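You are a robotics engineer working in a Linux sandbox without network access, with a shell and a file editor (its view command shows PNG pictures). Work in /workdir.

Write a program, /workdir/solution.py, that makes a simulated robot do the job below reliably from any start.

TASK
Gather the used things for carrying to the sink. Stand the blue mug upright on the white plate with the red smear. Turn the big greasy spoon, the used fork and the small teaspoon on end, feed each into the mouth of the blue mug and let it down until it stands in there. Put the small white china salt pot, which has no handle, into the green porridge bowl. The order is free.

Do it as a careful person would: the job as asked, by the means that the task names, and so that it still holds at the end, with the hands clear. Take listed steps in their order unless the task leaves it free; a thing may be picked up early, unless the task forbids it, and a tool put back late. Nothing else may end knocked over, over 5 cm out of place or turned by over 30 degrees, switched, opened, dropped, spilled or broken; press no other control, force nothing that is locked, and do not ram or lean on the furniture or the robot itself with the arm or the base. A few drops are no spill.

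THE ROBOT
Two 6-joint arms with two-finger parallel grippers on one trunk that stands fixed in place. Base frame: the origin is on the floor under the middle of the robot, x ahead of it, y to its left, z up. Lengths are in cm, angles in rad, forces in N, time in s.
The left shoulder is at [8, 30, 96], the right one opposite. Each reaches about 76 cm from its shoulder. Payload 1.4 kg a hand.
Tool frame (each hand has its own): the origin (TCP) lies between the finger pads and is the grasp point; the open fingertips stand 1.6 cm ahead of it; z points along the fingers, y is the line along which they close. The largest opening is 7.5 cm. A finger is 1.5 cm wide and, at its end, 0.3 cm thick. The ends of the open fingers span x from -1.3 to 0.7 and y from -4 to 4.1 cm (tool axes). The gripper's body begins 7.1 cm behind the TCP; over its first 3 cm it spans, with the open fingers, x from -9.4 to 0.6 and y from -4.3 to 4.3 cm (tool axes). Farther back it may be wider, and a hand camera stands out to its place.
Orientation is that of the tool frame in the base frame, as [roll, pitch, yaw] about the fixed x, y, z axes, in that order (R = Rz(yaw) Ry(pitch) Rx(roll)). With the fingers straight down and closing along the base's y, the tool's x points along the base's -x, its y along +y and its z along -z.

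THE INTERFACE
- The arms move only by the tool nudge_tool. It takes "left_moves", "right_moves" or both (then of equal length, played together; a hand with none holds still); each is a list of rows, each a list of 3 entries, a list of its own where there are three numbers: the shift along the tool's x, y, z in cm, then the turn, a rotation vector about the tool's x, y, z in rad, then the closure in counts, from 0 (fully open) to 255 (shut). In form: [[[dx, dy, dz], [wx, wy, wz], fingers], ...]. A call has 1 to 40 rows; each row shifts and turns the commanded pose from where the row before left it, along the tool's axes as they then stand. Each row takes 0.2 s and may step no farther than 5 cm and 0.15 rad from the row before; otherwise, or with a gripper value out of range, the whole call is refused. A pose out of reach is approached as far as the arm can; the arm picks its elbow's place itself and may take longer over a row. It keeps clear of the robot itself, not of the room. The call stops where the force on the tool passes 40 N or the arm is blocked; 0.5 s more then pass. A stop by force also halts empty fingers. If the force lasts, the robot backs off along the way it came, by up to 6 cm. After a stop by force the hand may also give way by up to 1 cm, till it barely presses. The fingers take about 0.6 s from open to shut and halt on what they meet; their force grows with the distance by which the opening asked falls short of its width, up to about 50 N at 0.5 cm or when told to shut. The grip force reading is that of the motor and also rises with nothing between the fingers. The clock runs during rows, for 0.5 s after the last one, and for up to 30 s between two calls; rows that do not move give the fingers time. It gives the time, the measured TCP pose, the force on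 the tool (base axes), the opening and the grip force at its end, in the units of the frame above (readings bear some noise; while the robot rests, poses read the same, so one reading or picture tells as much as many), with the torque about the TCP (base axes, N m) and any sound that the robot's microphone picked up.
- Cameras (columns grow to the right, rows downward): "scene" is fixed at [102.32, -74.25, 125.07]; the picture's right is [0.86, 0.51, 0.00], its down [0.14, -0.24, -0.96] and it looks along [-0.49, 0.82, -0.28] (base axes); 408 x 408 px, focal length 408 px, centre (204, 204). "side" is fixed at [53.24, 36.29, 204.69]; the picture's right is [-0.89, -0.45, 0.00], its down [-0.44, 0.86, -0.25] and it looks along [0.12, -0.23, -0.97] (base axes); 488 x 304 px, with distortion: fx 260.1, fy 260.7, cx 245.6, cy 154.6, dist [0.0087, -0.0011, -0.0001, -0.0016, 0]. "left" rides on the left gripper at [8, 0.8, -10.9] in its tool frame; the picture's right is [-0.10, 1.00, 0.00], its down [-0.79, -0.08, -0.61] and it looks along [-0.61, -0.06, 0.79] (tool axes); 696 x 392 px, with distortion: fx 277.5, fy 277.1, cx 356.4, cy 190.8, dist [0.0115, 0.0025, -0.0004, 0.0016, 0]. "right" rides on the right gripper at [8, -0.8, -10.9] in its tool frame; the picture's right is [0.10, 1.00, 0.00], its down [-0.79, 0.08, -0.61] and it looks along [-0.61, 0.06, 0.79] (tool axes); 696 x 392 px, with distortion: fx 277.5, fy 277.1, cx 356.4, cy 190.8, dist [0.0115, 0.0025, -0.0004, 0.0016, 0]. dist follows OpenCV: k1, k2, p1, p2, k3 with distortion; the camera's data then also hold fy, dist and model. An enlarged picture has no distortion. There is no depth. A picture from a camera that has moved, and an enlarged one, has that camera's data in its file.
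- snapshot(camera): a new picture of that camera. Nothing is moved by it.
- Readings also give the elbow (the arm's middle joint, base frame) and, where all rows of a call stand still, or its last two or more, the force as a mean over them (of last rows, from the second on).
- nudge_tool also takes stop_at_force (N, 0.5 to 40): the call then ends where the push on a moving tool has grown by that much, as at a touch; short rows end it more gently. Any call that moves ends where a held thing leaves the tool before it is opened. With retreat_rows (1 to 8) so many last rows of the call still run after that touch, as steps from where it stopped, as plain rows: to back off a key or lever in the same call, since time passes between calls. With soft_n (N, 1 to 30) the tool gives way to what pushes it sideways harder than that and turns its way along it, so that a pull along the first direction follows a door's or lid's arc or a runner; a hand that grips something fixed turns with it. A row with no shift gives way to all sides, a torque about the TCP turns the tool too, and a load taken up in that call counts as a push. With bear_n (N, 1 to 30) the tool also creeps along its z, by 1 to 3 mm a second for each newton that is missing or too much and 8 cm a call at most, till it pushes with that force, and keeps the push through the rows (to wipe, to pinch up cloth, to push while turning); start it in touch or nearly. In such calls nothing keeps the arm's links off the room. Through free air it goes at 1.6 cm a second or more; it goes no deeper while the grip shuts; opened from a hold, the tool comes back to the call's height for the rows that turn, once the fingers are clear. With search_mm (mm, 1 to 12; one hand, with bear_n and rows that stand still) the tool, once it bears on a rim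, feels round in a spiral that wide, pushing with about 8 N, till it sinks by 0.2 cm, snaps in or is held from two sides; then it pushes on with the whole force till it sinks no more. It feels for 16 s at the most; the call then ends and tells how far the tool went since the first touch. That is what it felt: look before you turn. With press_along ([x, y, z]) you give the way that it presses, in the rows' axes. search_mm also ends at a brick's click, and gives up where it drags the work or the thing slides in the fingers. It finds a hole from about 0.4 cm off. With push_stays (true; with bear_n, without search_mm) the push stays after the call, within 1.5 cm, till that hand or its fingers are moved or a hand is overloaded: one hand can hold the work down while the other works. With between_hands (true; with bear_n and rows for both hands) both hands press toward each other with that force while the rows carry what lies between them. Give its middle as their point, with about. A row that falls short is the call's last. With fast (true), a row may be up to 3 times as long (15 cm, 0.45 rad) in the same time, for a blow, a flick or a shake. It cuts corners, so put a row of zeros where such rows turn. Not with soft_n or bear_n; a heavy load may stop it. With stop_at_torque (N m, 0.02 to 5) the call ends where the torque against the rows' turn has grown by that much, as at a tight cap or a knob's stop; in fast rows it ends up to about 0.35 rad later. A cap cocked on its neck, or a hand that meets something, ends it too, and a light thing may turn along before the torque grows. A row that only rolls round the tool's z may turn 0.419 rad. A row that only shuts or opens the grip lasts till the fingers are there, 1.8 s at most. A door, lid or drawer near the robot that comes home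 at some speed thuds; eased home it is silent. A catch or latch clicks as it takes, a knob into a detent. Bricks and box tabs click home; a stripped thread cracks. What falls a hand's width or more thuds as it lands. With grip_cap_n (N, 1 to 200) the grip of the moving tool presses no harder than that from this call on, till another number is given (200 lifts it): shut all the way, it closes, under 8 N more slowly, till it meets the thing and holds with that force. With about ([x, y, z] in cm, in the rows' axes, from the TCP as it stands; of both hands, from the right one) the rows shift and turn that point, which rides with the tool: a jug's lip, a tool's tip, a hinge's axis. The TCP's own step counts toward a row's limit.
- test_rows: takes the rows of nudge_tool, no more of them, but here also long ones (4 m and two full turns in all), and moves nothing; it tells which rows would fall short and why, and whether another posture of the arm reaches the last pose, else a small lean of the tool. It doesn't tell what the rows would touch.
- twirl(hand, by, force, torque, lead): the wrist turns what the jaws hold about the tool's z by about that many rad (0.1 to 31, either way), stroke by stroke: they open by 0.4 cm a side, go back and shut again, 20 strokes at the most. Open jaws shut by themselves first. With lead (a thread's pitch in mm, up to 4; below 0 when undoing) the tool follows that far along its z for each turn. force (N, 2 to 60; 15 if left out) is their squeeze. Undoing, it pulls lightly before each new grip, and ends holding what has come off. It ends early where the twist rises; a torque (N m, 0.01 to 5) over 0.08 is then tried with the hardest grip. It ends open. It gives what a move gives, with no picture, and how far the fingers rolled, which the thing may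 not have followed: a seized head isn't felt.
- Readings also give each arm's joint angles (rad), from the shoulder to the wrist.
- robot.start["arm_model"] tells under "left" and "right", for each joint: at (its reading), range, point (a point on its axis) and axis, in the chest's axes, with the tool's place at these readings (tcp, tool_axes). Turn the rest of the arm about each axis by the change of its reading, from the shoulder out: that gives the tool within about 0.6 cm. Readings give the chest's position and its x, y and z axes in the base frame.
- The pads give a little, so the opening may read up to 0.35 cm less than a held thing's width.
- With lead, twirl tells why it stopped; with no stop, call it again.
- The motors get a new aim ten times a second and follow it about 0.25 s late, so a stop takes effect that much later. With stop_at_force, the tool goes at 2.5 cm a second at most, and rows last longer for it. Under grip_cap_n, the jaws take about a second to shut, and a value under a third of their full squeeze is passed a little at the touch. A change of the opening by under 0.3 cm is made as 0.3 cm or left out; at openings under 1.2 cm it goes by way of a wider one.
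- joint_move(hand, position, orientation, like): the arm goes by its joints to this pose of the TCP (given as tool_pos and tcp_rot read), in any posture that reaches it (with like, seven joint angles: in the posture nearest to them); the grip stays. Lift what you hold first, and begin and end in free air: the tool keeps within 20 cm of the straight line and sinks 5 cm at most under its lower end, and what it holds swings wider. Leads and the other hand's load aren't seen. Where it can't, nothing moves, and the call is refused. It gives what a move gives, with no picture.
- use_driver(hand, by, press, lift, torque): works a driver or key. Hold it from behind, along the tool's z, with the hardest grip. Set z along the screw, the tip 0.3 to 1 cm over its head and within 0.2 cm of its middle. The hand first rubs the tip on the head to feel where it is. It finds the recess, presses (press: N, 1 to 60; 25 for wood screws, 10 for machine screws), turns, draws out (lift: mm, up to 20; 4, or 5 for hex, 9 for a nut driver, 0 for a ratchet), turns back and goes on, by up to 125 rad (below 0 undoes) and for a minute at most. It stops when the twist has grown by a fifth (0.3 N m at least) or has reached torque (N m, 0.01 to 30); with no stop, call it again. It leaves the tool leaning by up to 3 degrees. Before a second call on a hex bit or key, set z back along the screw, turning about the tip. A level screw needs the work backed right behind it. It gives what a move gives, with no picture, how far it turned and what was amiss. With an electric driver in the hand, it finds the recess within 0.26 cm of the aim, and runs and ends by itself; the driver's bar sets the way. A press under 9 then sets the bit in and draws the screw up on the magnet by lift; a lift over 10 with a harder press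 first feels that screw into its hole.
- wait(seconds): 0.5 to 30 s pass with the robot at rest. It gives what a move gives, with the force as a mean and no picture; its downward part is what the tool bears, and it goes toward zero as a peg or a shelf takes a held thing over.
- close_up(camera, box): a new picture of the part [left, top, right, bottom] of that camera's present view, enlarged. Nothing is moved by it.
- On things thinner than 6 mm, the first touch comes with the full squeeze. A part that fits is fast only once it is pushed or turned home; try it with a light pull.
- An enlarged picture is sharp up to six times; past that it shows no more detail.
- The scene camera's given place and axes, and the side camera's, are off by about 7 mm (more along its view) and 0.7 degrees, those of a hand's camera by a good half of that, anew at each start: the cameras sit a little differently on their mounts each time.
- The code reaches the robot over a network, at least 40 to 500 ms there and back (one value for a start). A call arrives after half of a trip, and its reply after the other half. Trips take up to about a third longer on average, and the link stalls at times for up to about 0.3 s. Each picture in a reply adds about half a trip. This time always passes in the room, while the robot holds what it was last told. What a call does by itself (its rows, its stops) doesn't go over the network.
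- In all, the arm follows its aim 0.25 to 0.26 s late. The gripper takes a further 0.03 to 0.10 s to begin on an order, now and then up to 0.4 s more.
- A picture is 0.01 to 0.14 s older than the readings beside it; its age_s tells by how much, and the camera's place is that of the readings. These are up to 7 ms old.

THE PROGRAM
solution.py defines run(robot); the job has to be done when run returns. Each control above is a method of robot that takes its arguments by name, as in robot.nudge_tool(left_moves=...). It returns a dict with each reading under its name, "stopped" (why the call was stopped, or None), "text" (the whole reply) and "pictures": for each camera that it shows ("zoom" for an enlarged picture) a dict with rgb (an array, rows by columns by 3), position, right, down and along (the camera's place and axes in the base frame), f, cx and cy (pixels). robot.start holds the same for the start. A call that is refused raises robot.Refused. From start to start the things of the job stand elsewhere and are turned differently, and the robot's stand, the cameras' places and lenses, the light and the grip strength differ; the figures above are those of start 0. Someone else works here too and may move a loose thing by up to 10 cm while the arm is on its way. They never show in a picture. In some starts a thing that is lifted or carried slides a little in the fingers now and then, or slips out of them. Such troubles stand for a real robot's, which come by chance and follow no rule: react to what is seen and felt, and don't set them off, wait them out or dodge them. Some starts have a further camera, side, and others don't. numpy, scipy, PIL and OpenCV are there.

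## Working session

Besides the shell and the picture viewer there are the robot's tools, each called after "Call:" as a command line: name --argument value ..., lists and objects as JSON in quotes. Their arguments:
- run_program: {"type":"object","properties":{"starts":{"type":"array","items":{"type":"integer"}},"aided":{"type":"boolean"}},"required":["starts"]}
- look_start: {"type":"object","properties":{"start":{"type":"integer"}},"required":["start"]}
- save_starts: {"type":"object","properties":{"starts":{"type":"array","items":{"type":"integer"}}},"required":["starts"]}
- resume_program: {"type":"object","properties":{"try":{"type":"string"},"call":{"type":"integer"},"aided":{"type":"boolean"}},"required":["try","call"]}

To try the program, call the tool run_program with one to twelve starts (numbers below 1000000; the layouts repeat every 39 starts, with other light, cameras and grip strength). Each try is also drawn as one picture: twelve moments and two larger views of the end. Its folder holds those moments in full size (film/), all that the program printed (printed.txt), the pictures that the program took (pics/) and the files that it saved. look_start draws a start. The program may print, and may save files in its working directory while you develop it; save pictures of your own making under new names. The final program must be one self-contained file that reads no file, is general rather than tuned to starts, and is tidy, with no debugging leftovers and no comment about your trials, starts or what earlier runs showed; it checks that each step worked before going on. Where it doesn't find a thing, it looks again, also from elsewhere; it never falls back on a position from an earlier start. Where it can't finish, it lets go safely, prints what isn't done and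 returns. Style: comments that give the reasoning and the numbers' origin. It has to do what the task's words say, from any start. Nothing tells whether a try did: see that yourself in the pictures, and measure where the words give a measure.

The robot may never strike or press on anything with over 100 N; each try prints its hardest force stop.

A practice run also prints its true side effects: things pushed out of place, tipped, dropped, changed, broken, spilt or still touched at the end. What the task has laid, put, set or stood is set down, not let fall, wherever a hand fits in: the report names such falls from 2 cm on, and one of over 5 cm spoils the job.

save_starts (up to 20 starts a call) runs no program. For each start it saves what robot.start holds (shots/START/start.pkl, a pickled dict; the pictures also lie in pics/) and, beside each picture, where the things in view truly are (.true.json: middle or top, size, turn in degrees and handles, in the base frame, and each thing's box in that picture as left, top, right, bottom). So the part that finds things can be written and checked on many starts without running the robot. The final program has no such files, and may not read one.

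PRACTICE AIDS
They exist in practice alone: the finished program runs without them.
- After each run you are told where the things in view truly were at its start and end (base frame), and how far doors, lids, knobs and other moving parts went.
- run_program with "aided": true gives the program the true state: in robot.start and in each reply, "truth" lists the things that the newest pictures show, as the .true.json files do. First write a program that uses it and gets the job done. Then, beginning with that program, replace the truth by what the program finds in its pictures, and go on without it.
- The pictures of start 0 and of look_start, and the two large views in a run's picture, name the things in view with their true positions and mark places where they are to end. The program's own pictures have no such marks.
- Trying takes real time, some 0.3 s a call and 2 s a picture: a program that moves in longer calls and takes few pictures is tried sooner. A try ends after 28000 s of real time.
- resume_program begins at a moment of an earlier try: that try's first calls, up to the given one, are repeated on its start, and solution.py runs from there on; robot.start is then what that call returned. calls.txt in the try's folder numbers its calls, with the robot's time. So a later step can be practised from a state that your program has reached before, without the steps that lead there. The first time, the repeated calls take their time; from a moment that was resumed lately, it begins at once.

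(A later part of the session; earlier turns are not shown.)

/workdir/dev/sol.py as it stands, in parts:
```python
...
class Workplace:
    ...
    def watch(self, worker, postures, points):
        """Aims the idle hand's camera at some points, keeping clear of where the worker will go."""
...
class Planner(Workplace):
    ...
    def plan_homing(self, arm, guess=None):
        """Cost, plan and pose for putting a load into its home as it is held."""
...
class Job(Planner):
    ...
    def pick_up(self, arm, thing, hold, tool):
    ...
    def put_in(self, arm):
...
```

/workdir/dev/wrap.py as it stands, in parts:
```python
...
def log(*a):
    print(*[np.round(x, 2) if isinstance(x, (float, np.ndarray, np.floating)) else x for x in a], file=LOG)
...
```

```bash
cd /workdir; cat > dev/lg <<'E'
#!/bin/bash
# lg run from to : terse log between line numbers
sed -n "${2:-1},${3:-999}p" /workdir/runs/$1*/log.txt | grep -v -e 'watch(' -e 'CHECKPOINT' -e 'plan_slide.*\[0. 0. 0.\]' -e ' put_in(.*) $' -e ' pick_up(.*) $' ${4:+-e "$4"} | sed -E 's/settle\([^)]*\)/settle/; s/plan_homing\(([a-z]*)[^)]*\) -> \(([0-9.]*) \[[^]]*\]/plan_homing(\1) \2/; s/measure_load\([^)]*\)\)/measure_load/; s/ +/ /g' | cut -c1-200
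E
chmod +x dev/lg; dev/lg 012_start49 12 60; echo; dev/lg 012_start77 12 75
```

```text
46-46 plan_grasp(salt pot) -> (left BellyHold [45.84 50.15 96.20 y-122 t113.9]) 
 presence salt pot [46.31 50.69 90.30 y0 t0.0] 0.34 sc:0.50 si:0.42 le:0.35 ri:0.16 ERR [ 0.8 -0.2 0.3] y-58.0 t0
 53-53 settle off [0.03 0.14 0.16] 0.4
 54-56 settle off [ 0.01 -0. -0.09] 0.1
 58-59 settle off [-0.24 -0.03 -0.1 ] 0.4
 presence salt pot [47.33 51.66 93.91 y-3 t19.9] 0.27 sc:0.04 si:0.50 le:0.25 ri:0.00 ERR [1.3 0. 1.1] y-60.0 t2
 63-63 measure_load grasp p[ 3.75 -0.56 4.29] r[ 67. -120. -30.] gap 6.27
 63-63 plan_homing(left) 2.57 [71.07 40.28 91.84 y-53 t15.1]) 
 65-68 settle off [ 0.05 -0.09 -0.24] 0.2
 presence green bowl [71.35 40.13 90.25 y0 t0.0] 0.37 sc:0.37 si:0.54 le:0.58 ri:0.19 ERR [ 0.9 -0.4 0.3] y144.0 t0
 presence salt pot [71.54 40.16 99.36 y-53 t17.8] 0.16 sc:0.01 si:0.17 le:0.17 ri:0.22 ERR [ 1.7 -0.7 1.1] y-111.0 t5
 presence salt pot [69.86 40.83 98.36 y-43 t7.5] 0.2 sc:0.25 si:0.20 le:0.13 ri:0.27 ERR [ 1. -0.3 0.2] y-111.0 t5
 72 measure_load SETBACK the salt pot cannot be made out in the hand
63 put_in(left) SETBACK the salt pot cannot be made out in the hand
PRINT Setback: the salt pot cannot be made out in the hand.
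72-73 recover() 
 73-73 plan_homing(left) 2.57 [71.25 40.06 91.85 y-49 t15.2]) 
 75-77 settle off [ 0.05 0.03 -0.27] 0.1
 presence green bowl [70.91 39.40 90.06 y0 t0.0] 0.29 sc:0.27 si:0.30 le:0.12 ri:0.37 ERR [ 0.5 -1.1 0.1] y144.0 t0
 presence salt pot [70.86 40.16 98.77 y-50 t14.9] 0.17 sc:0.14 si:0.00 le:0.18 ri:0.16 ERR [ 1.3 -0.6 1. ] y-108.0 t4
 presence salt pot [70.02 40.43 97.79 y-49 t5.0] 0.21 sc:0.22 si:0.22 le:0.14 ri:0.30 ERR [ 1.2 -0.3 0.2] y-108.0 t4
 81 measure_load SETBACK the salt pot cannot be made out in the hand
73 put_in(left) SETBACK the salt pot cannot be made out in the hand
PRINT Setback: the salt pot cannot be made out in the hand.
81-82 recover() 
 82-82 plan_homing(left) 2.37 [70.82 39.35 91.84 y-54 t15.0]) 
 84-84 settle off [-0.12 -0.26 -0.09] 0.5
 presence green bowl [71.27 39.88 89.79 y0 t0.0] 0.34 sc:0.31 si:0.52 le:0.16 ri:0.38 ERR [ 0.9 -0.6 -0.2] y144.0 t0
 presence salt pot [68.90 39.59 98.46 y-53 t7.3] 0.17 sc:0.26 si:0.19 le:0.14 ri:0.12 ERR [ 1. -0.2 0.4] y-113.0 t3
 presence salt pot [68.44 40.06 98.46 y-49 t16.1] 0.19 sc:0.21 si:0.26 le:0.18 ri:0.15 ERR [ 0.9 -0.1 0.3] y-113.0 t3
 88 measure_load SETBACK the salt pot cannot be made out in the hand
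82 put_in(left) SETBACK the salt pot cannot be made out in the hand
PRINT Setback: the salt pot cannot be made out in the hand.
88-89 recover() 
 89-89 plan_homing(left) 2.53 [71.29 40.05 91.86 y-52 t15.3]) 
 91-91 settle off [-0.13 0.05 -0.03] 1.1
 presence green bowl [71.34 39.91 89.78 y0 t0.0] 0.35 sc:0.30 si:0.50 le:0.21 ri:0.38 ERR [ 0.9 -0.6 -0.2] y144.0 t0
 presence salt pot [71.25 39.72 98.94 y-50 t11.0] 0.16 sc:0.09 si:0.17 le:0.18 ri:0.14 ERR [ 2.1 -0.6 1.4] y-111.0 t5
 presence salt pot [69.58 40.00 98.15 y-46 t4.6] 0.14 sc:0.08 si:0.22 le:0.10 ri:0.21 ERR [ 1.4 -0.2 0.6] y-111.0 t5

37-37 plan_grasp(salt pot) -> (right BellyHold [62.36 -4.68 96.81 y-159 t117.3]) 
 presence salt pot [63.41 -4.65 90.44 y0 t0.0] 0.48 sc:0.18 si:0.51 le:0.47 ri:0.58 ERR [-0.1 -0.5 0.4] y-179.0 t0
 44-45 settle off [0.01 0.21 0.13] 0.8
 46-48 settle off [ 0.1 0.04 -0.02] 0.2
 50-52 settle off [-0.02 0.07 0.15] 0.1
 presence salt pot [63.02 -4.84 93.63 y-0 t3.3] 0.32 sc:0.13 si:0.56 le:0.20 ri:0.38 ERR [-0.2 -0.8 0.6] y-179.0 t1
 56-56 measure_load grasp p[ 5.44 -0.1 3.25] r[ 21. -112. -14.] gap 6.25
 56-56 plan_homing(right) 7.33 [80.48 -26.05 91.62 y-19 t10.6]) 
 58-60 settle off [-0.12 0.04 0.28] 0.4
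 presence green bowl [81.80 -25.83 89.95 y0 t0.0] 0.38 sc:0.34 si:0.53 le:0.34 ri:0.00 ERR [-0.4 -0.6 -0. ] y-26.0 t0
 presence salt pot [80.82 -26.10 101.80 y-21 t23.4] 0.33 sc:0.02 si:0.75 le:0.57 ri:0.27 ERR [-0.2 -0.8 -0. ] y163.0 t16
 64-64 measure_load grasp p[ 3.7 -0.2 3.29] r[ 24. -125. -15.] gap 6.25
 64-64 plan_homing(right) 86.26 [80.60 -24.63 91.93 y-18 t16.8]) 
 64-64 plan_rest(right) -> [66.34 -29.50 90.00 y-58 t0.0] 
 67-74 settle off [0.34 0.07 0.68] 1.5
 74-75 touch_down(1 1.50) at [66.27 -29.11 97.13 y141 t125.9] gap 6.03
 75-76 touch_down(2 2.20) at [66.21 -29.09 97.14 y141 t126.2] gap 6.03
 66 set_down(right [66.34 -29.50 90.00 y-58 t0.0] 1.50 2.00) SETBACK the salt pot does not go down far enough
 64 lay_aside(right) SETBACK the salt pot does not go down far enough
56 put_in(right) SETBACK the salt pot does not go down far enough
PRINT Setback: the salt pot does not go down far enough.
77-78 recover() 
 78-78 plan_homing(right) 85.63 [80.60 -24.63 91.98 y-18 t18.0]) 
 78-78 plan_rest(right) -> [66.28 -16.65 90.00 y6 t0.0] 
 81-88 settle off [0.12 0.07 0.42] 1.0
 88-89 touch_down(1 1.50) at [65.79 -16.87 96.97 y-154 t127.2] gap 6.00
 89-90 touch_down(2 2.03) at [65.78 -16.86 97.00 y-154 t127.6] gap 6.00
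 80 set_down(right [66.28 -16.65 90.00 y6 t0.0] 1.50 2.00) SETBACK the salt pot does not go down far enough
 78 lay_aside(right) SETBACK the salt pot does not go down far enough
78 put_in(right) SETBACK the salt pot does not go down far enough
PRINT Setback: the salt pot does not go down far enough.
91-92 recover() 
 92-92 plan_homing(right) 85.67 [80.60 -24.63 91.98 y-18 t17.9]) 
 92-92 plan_rest(right) -> [68.12 -12.86 90.00 y-4 t0.0] 
 !! 101 stopped in row 2 (right hand): the arm was blocked; the commanded pose is now the measured one ['stopped in row 2 (right hand): the arm was blocked; the commanded pose is now the measured one'
 95 settle SETBACK the right arm was stopped: stopped in row 2 (right hand): the arm was blocked; the commanded pose is now the measured one
 94 set_down(right [68.12 -12.86 90.00 y-4 t0.0] 1.50 2.00) SETBACK the right arm was stopped: stopped in row 2 (right hand): the arm was blocked; the commanded pose is now the measured one
 92 lay_aside(right) SETBACK the right arm was stopped: stopped in row 2 (right hand): the arm was blocked; the commanded pose is now the measured one
92 put_in(right) SETBACK the right arm was stopped: stopped in row 2 (right hand): the arm was blocked; the commanded pose is now the measured one
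PRINT Setback: the right arm was stopped: stopped in row 2 (right hand): the arm was blocked; the commanded pose is now the measured one.
101-102 recover() 
 102-102 plan_homing(right) 85.71 [80.60 -24.63 91.99 y-17 t18.1]) 
 102-102 plan_rest(right) -> [68.34 -14.68 90.00 y-23 t0.0] 
 105-112 settle off [0.23 0.13 0.66] 1.3
 112-113 touch_down(1 1.50) at [68.01 -14.52 97.11 y177 t125.7] gap 6.00
 113-114 touch_down(2 2.19) at [68.00 -14.53 97.11 y177 t125.7] gap 5.97
 104 set_down(right [68.34 -14.68 90.00 y-23 t0.0] 1.50 2.00) SETBACK the salt pot does not go down far enough
 102 lay_aside(right) SETBACK the salt pot does not go down far enough
102 put_in(right) SETBACK the salt pot does not go down far enough
PRINT Setback: the salt pot does not go down far enough.
115-116 recover() 
 116-116 plan_homing(right) 85.73 [80.60 -24.65 91.99 y-17 t18.1]) 
```

```bash
cd /workdir && ls && wc -l parts/*.py && cat parts/10_geometry.py parts/20_arm.py
```

```text
bak
dev
parts
pics
runs
shots
solution.py
start0
  142 parts/10_geometry.py
  249 parts/20_arm.py
  316 parts/30_view.py
  274 parts/40_things.py
   86 parts/50_plan.py
  337 parts/60_world.py
   86 parts/70_holds.py
  140 parts/80_job.py
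  181 parts/90_run.py
 1811 total
"""Gathers the used things: mug onto the plate, cutlery into the mug, salt pot into the bowl.

Lengths are in cm, angles in rad, forces in N. The sizes of the hand and of the things were
measured in enlarged pictures.
"""
import cv2
import numpy as np
from scipy import fft, ndimage
from scipy.optimize import least_squares
from scipy.sparse.csgraph import dijkstra
from scipy.spatial import ConvexHull
from scipy.spatial.transform import Rotation

COUNTER = 90.0  # Height of the worktop. Touch, not this figure, ends each way down.
UP = np.array([0.0, 0.0, 1.0])
RANDOM = np.random.default_rng(1)


class Setback(Exception):
    """A step did not work out; looking again and trying anew may cure it."""


# --------------------------------------------------------------------------------------------
# Geometry. Poses and points may carry leading axes, so that many are handled at once.
# --------------------------------------------------------------------------------------------

def rot(axis, angle):
    """Rotation matrices about the x (0), y (1) or z (2) axis."""
    angle = np.asarray(angle, float)
    j, k = (axis + 1) % 3, (axis + 2) % 3
    R = np.zeros(angle.shape + (3, 3))
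    R[..., axis, axis] = 1
    R[..., j, j] = R[..., k, k] = np.cos(angle)
    R[..., k, j], R[..., j, k] = np.sin(angle), -np.sin(angle)
    return R


def vec(*parts):
    return np.stack(np.broadcast_arrays(*parts), -1).astype(float)


def norm(v):
    return np.sqrt((v * v).sum(-1))


def bearing(v):
    return np.arctan2(v[..., 1], v[..., 0])


def wrap(angle):
    return (angle + np.pi) % (2 * np.pi) - np.pi


def circle(radius, z=0.0, count=36):
    angle = np.linspace(0, 2 * np.pi, count + 1)
    return vec(radius * np.cos(angle), radius * np.sin(angle), z)


def grid(*axes):
    """All combinations of the given values, one array for each axis."""
    return [a.ravel() for a in np.meshgrid(*axes, indexing="ij")]


def subdivide(line, step):
    """Evenly spaced points along a polyline."""
    line = np.asarray(line, float)
    run = np.r_[0, np.cumsum(norm(np.diff(line, axis=0)))]
    at = np.linspace(0, run[-1], int(run[-1] / step) + 2)
    return vec(*[np.interp(at, run, column) for column in line.T])


def segments(*lines):
    """The pieces of some polylines, as pairs of points."""
    return np.concatenate([np.stack([line[:-1], line[1:]], 1) for line in lines])


class Pose:
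    def __init__(self, p=(0, 0, 0), R=np.eye(3)):
        p, R = np.asarray(p, float), np.asarray(R, float)
        shape = np.broadcast_shapes(p.shape[:-1], R.shape[:-2])
        self.p, self.R = np.broadcast_to(p, shape + (3,)), np.broadcast_to(R, shape + (3, 3))

    @staticmethod
    def of(v):
        """From a shift and a rotation vector."""
        return Pose(v[..., :3], Rotation.from_rotvec(v[..., 3:]).as_matrix())

    def __mul__(self, other):
        return Pose(self.p + (self.R @ other.p[..., None])[..., 0], self.R @ other.R)

    def __call__(self, points):
        return points @ np.swapaxes(self.R, -1, -2) + self.p[..., None, :]

    def __getitem__(self, index):
        return Pose(self.p[index], self.R[index])

    def inv(self):
        back = np.swapaxes(self.R, -1, -2)
        return Pose(-(back @ self.p[..., None])[..., 0], back)

    def shifted(self, by):
        return Pose(self.p + by, self.R)

    def turn(self):
        return Rotation.from_matrix(np.array(self.R)).as_rotvec()

    def towards(self, goal, share):
        """Poses on the straight way to another one."""
        share = np.asarray(share)[..., None]
        turn = Rotation.from_rotvec(share * (self.inv() * goal).turn()).as_matrix()
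        return Pose(self.p + share * (goal.p - self.p), self.R @ turn)

    @property
    def yaw(self):
        return bearing(self.R[..., 0])

    @property
    def tilt(self):
        return np.arccos(np.clip(self.R[..., 2, 2], -1, 1))


def standing(xy, z=COUNTER, yaw=0.0):
    xy = np.asarray(xy)
    return Pose(vec(xy[..., 0], xy[..., 1], z), rot(2, yaw))


def pointing(yaw, tilt):
    """Tool axes with level jaws, the fingers raised from straight down toward a bearing."""
    return rot(2, yaw) @ rot(1, np.pi - np.asarray(tilt))


def carry_balls(pose, balls):
    """Balls are rows of x, y, z, radius. They stand in for bodies in tests of clearance."""
    centres = pose(balls[:, :3])
    radii = np.broadcast_to(balls[:, 3:], centres.shape[:-1] + (1,))
    return np.concatenate([centres, radii], -1)


def ball_distance(points, balls):
    squares = ((points ** 2).sum(-1)[..., None] - 2 * points @ balls[:, :3].T
               + (balls[:, :3] ** 2).sum(-1))
    return (np.sqrt(np.maximum(squares, 0)) - balls[:, 3]).min(-1)


# --------------------------------------------------------------------------------------------
# The arms
# --------------------------------------------------------------------------------------------

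# Link sizes and joint ranges are those of robot.start["arm_model"], without its idle joint.
SHOULDER_OUT, UPPER_ARM, FOREARM, WRIST, FOREARM_BEND = 2.0, 26.4, 25.23, 7.4, 0.24
WRIST_TO_TCP = np.array([4.4, 0.0, 16.63])
JOINT_LOW = np.array([-2.58, -1.535, 0.035, -1.535, 0.035, -2.059])
JOINT_HIGH = np.array([3.01, 2.059, 3.054, 1.535, 3.106, 2.059])
# Friction leaves each joint up to half a degree behind its command. About half of that is
# added in the direction of travel; all of it would make small corrections overshoot.
FRICTION_LAG = np.radians([0.08, 0.3, 0.22, 0.25, 0.2, 0.15])
FULL_GAP = 7.5

# One finger (y counts from its pad) and the rest of the hand, as balls in the tool frame.
FINGER_TIP = np.array([[0.2, 0.15, 1.35, 0.3], [-0.8, 0.15, 1.35, 0.3], [0.2, 0.4, -0.3, 0.5],
                       [-1.9, 0.4, -0.3, 0.5], [0.2, 0.8, -2.2, 0.8], [-3.0, 0.7, -2.2, 0.8]])
FINGER_ROOT = np.array([[-0.1, 1.2, -4.8, 1.3], [-3.0, 1.2, -4.8, 1.3], [-6.0, 1.0, -4.8, 1.2],
                        [-8.5, 0.8, -5.0, 1.0]])
HAND_BODY = np.array([[x, y, -7.9, 1.7] for x in (-0.9, -4.4, -8.2) for y in (-3.0, 0.0, 3.0)]
                     + [[-4.4, 0, z, 3.3] for z in (-11, -15, -19)]
                     + [[x, 0, -12.0, 0.9] for x in (1.5, 4.0, 6.0)]
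                     + [[8.9, y, -11.8, 1.6] for y in (-1.0, 1.0)])
TIP_COUNT = 2 * len(FINGER_TIP)


def hand_balls(gap):
    """The hand at an opening; the first TIP_COUNT balls are the ends of the fingers."""
    return np.vstack([(part + [0, gap / 2, 0, 0]) * [1, side, 1, 1]
                      for part in (FINGER_TIP, FINGER_ROOT) for side in (1, -1)] + [HAND_BODY])


def picture_pose(picture):
    axes = np.stack([picture["right"], picture["down"], picture["along"]], 1)
    return Pose(picture["position"], Rotation.from_matrix(axes).as_matrix())


class Link:
    """The robot's controls, and its latest readings."""

    def __init__(self, robot):
        self.robot, self.readings = robot, robot.start

    def call(self, control, **arguments):
        try:
            reply = getattr(self.robot, control)(**arguments)
        except self.robot.Refused as refusal:
            raise Setback(f"{control} was refused: {refusal}")
        if "t" in reply:
            self.readings = reply
        return reply


class Arm:
    """Kinematics and motion of one arm.

    "Read" poses are those that the motors report. The hand is truly up to several degrees off
    them, mostly by constant amounts; fk and ik allow for that once `error` has been fitted.
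    """

    # Expected size of the errors: joint zeros, then shift and turn of the hand and of the base.
    ERROR_SIZE = np.r_[np.radians([0.4, 0.8, 1, 2.2, 1.8, 1.8]), 0.12, 0.1, 0.2, np.radians([0.5] * 3),
                       0.7, 0.4, 0.4, np.radians([0.5, 1, 0.1])]

    def __init__(self, link, name):
        self.link, self.name = link, name
        start = link.readings
        model = start["arm_model"][name]
        self.sign = np.sign(model["axis"][0][2])  # The two arms mirror each other.
        self.base = np.add(start["chest position"], model["point"][0][:2] + model["point"][1][2:])
        self.given_mount = self.read_pose.inv() * picture_pose(start["pictures"][name])
        self.mount = self.given_mount
        self.set_error(np.zeros(18))
        self.heading = np.zeros(6)  # The way each joint last moved.
        self.closure = 0
        self.load = self.hold = self.grasp = None  # The thing in the jaws, how, and its pose there.
        self.overview = View(self, start["pictures"][name])

    def set_error(self, error):
        self.error, self.twist = error, Pose.of(error[6:12])
        self.stand = Pose(self.base) * Pose.of(error[12:]) * Pose(-self.base)

    def reading(self, what):
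        return self.link.readings[f"{self.name}_{what}"]

    @property
    def read_pose(self):
        turn = Rotation.from_euler("xyz", self.reading("tcp_rot"))
        return Pose(self.reading("tool_pos"), turn.as_matrix())

    @property
    def joints(self):
        return self.read_ik(self.read_pose)[0]

    @property
    def pose(self):
        return self.fk(self.joints)

    @property
    def gap(self):
        return self.reading("finger_gap")

    def chain(self, q):
        """Shoulder, elbow, the wrist's pitch joint and its centre, and the axes before the roll."""
        yaw = self.sign * q[..., 0]
        out = vec(np.cos(yaw), np.sin(yaw), 0)
        pitch = q[..., 1:4].sum(-1)
        points = [self.base + SHOULDER_OUT * out]
        for length, angle in ((UPPER_ARM, q[..., 1]),
                              (FOREARM, q[..., 1] + q[..., 2] - FOREARM_BEND), (WRIST, pitch)):
            angle = np.asarray(angle)[..., None]
            points.append(points[-1] + length * (np.sin(angle) * out + np.cos(angle) * UP))
        return points, rot(2, yaw) @ rot(1, pitch) @ rot(0, self.sign * (q[..., 4] - np.pi / 2))

    def read_fk(self, q):
        points, R = self.chain(q)
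        R = R @ rot(2, self.sign * q[..., 5])
        return Pose(points[-1] + R @ WRIST_TO_TCP, R)

    def read_ik(self, pose, offset=0.0):
        """Joint angles, and their least distance from a limit (below 0: out of reach)."""
        wrist = pose.p - pose.R @ WRIST_TO_TCP - self.base
        yaw = bearing(wrist)
        R = rot(2, -yaw) @ pose.R
        pitch = wrap(np.arctan2(R[..., 0, 2], R[..., 2, 2]) - 2) + 2
        out = norm(wrist[..., :2]) - SHOULDER_OUT - WRIST * np.sin(pitch)
        up = wrist[..., 2] - WRIST * np.cos(pitch)
        cosine = (out ** 2 + up ** 2 - UPPER_ARM ** 2 - FOREARM ** 2) / (2 * UPPER_ARM * FOREARM)
        bend = np.arccos(np.clip(cosine, -1, 1))
        shoulder = np.arctan2(out, up) - np.arctan2(FOREARM * np.sin(bend),
                                                    UPPER_ARM + FOREARM * np.cos(bend))
        elbow = bend + FOREARM_BEND
        q = vec(self.sign * yaw, shoulder, elbow, pitch - shoulder - elbow,
                np.pi / 2 - self.sign * np.arcsin(np.clip(R[..., 1, 2], -1, 1)),
                self.sign * np.arctan2(R[..., 1, 0], R[..., 1, 1])) - offset
        # Near full stretch the reach that is left counts, 1 cm of it about like 0.08 rad.
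        return q, np.minimum(np.minimum(q - JOINT_LOW, JOINT_HIGH - q).min(-1), 1 - cosine)

    def fk(self, q):
        return self.stand * self.read_fk(q + self.error[:6]) * self.twist

    def ik(self, pose):
        return self.read_ik(self.stand.inv() * pose * self.twist.inv(), self.error[:6])

    def camera_pose(self, given):
        return self.fk(self.read_ik(given * self.given_mount.inv())[0]) * self.mount

    def preview(self):
        """A view with the camera's present place, to work out what it would show."""
        self.overview.given = self.read_pose * self.given_mount
        self.overview.locate()
        return self.overview

    def balls(self, q, gap):
        """Hand, wrist motor, forearm and, as the last three balls, upper arm in the base frame."""
        (shoulder, elbow, pitch, centre), R = self.chain(q + self.error[:6])
        links = [centre - 6 * R[..., 0], pitch]
        links += [elbow + share * (pitch - elbow) for share in (0, 0.25, 0.5, 0.75)]
        links += [shoulder + share * (elbow - shoulder) for share in (0.25, 0.5, 0.75)]
        links = self.stand(np.stack(links, -2))
        links = np.concatenate([links, np.full(links.shape[:-1] + (1,), 4.3)], -1)
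        return np.concatenate([carry_balls(self.fk(q), hand_balls(gap)), links], -2)

    def send(self, rows, **options):
        reply = self.link.call("nudge_tool", **{f"{self.name}_moves": rows}, **options)
        if reply["stopped"]:
            self.heading = np.zeros(6)
            raise Setback(f"the {self.name} arm was stopped: {reply['stopped']}")

    def follow(self, path, speed=3.5, **options):
        """Goes along a path of joint angles, at `speed` cm a row, easing in and out."""
        path = subdivide(np.vstack([self.joints, path]), 0.01)
        poses = self.read_fk(path)
        steps = poses[:-1].inv() * poses[1:]
        # A turn counts by a lever of 26 cm: 3.5 cm a row then keep it under the 0.15 rad allowed.
        effort = np.r_[0, np.cumsum(np.maximum(norm(steps.p), 26 * norm(steps.turn())))] / speed
        calls = int(effort[-1] / 35) + 1
        for call in range(calls):
            count = int(np.ceil(effort[-1] / calls))
            count += 2 if count > 2 else 0
            pace = np.minimum(np.minimum(np.arange(count), np.arange(count)[::-1]) + 1, 3)
            at = effort[-1] * (call + np.cumsum(pace) / max(pace.sum(), 1)) / calls
            last = self.joints
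            commands = [last + FRICTION_LAG * self.heading]
            for q in vec(*[np.interp(at, effort, column) for column in path.T]):
                self.heading = np.clip(self.heading + (q - last) / 0.0015, -1, 1)
                commands.append(q + FRICTION_LAG * self.heading)
                last = q
            poses = self.read_fk(np.array(commands + commands[-1:]))
            steps = poses[:-1].inv() * poses[1:]
            turns = steps.turn()
            turns *= np.minimum(1, 0.149 / np.maximum(norm(turns), 1e-9))[:, None]
            self.send([[p.tolist(), w.tolist(), self.closure] for p, w in zip(steps.p, turns)],
                      **options)

    def glide(self, goal, speed=1.5, **options):
        """Moves the tool along a straight line."""
        q, margin = self.ik(self.pose.towards(goal, np.linspace(0.05, 1, 20)))
        if margin.min() < -0.04:
            raise Setback(f"the {self.name} arm cannot reach along its way")
        self.follow(q, speed, **options)

    def settle(self, goal, within=0.2):
        """Corrects what friction and sag leave, till the readings show the hand at its goal."""
        for _ in range(7):
            off = self.pose.inv() * goal
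            if norm(off.p) < within and norm(off.turn()) < 0.1 * within:
                break
            # A joint that is nearly there is left alone, or it would only jump to the other side.
            q = self.ik(goal)[0]
            self.follow(np.where(np.abs(q - self.joints) > 0.0015, q, self.joints), 1.0)

    def move(self, goal, within=0.2):
        self.glide(goal, 1.0)
        self.settle(goal, within)

    def still(self, gap):
        self.closure = int(np.clip(round(255 * (1 - gap / FULL_GAP)), 0, 255))
        return [[0, 0, 0], [0, 0, 0], self.closure]

    def open_to(self, gap):
        self.send([self.still(gap), self.still(gap)])

    def touch_down(self, force, distance, then=()):
        """Sinks till it bears on something some way below, then moves the jaws to the given gaps."""
        rows = [[[0, 0, 0], [0, 0, 0], self.closure]] * int(4 + distance / 0.3)  # 1.6 cm/s in free air.
        self.send(rows + [self.still(gap) for gap in then], bear_n=force,
                  press_along=(-UP @ self.pose.R).tolist())
        self.heading = np.zeros(6)


class FixedCamera:
    ERROR_SIZE = np.r_[0.5, 0.5, 0.9, np.radians([0.5] * 3)]  # As given for their mounts.

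    def __init__(self, name, picture):
        self.name, self.error = name, np.zeros(6)
        self.overview = View(self, picture)

    def set_error(self, error):
        self.error = error

    def camera_pose(self, given):
        return given * Pose.of(self.error)

    def preview(self):
        self.overview.locate()
        return self.overview
```

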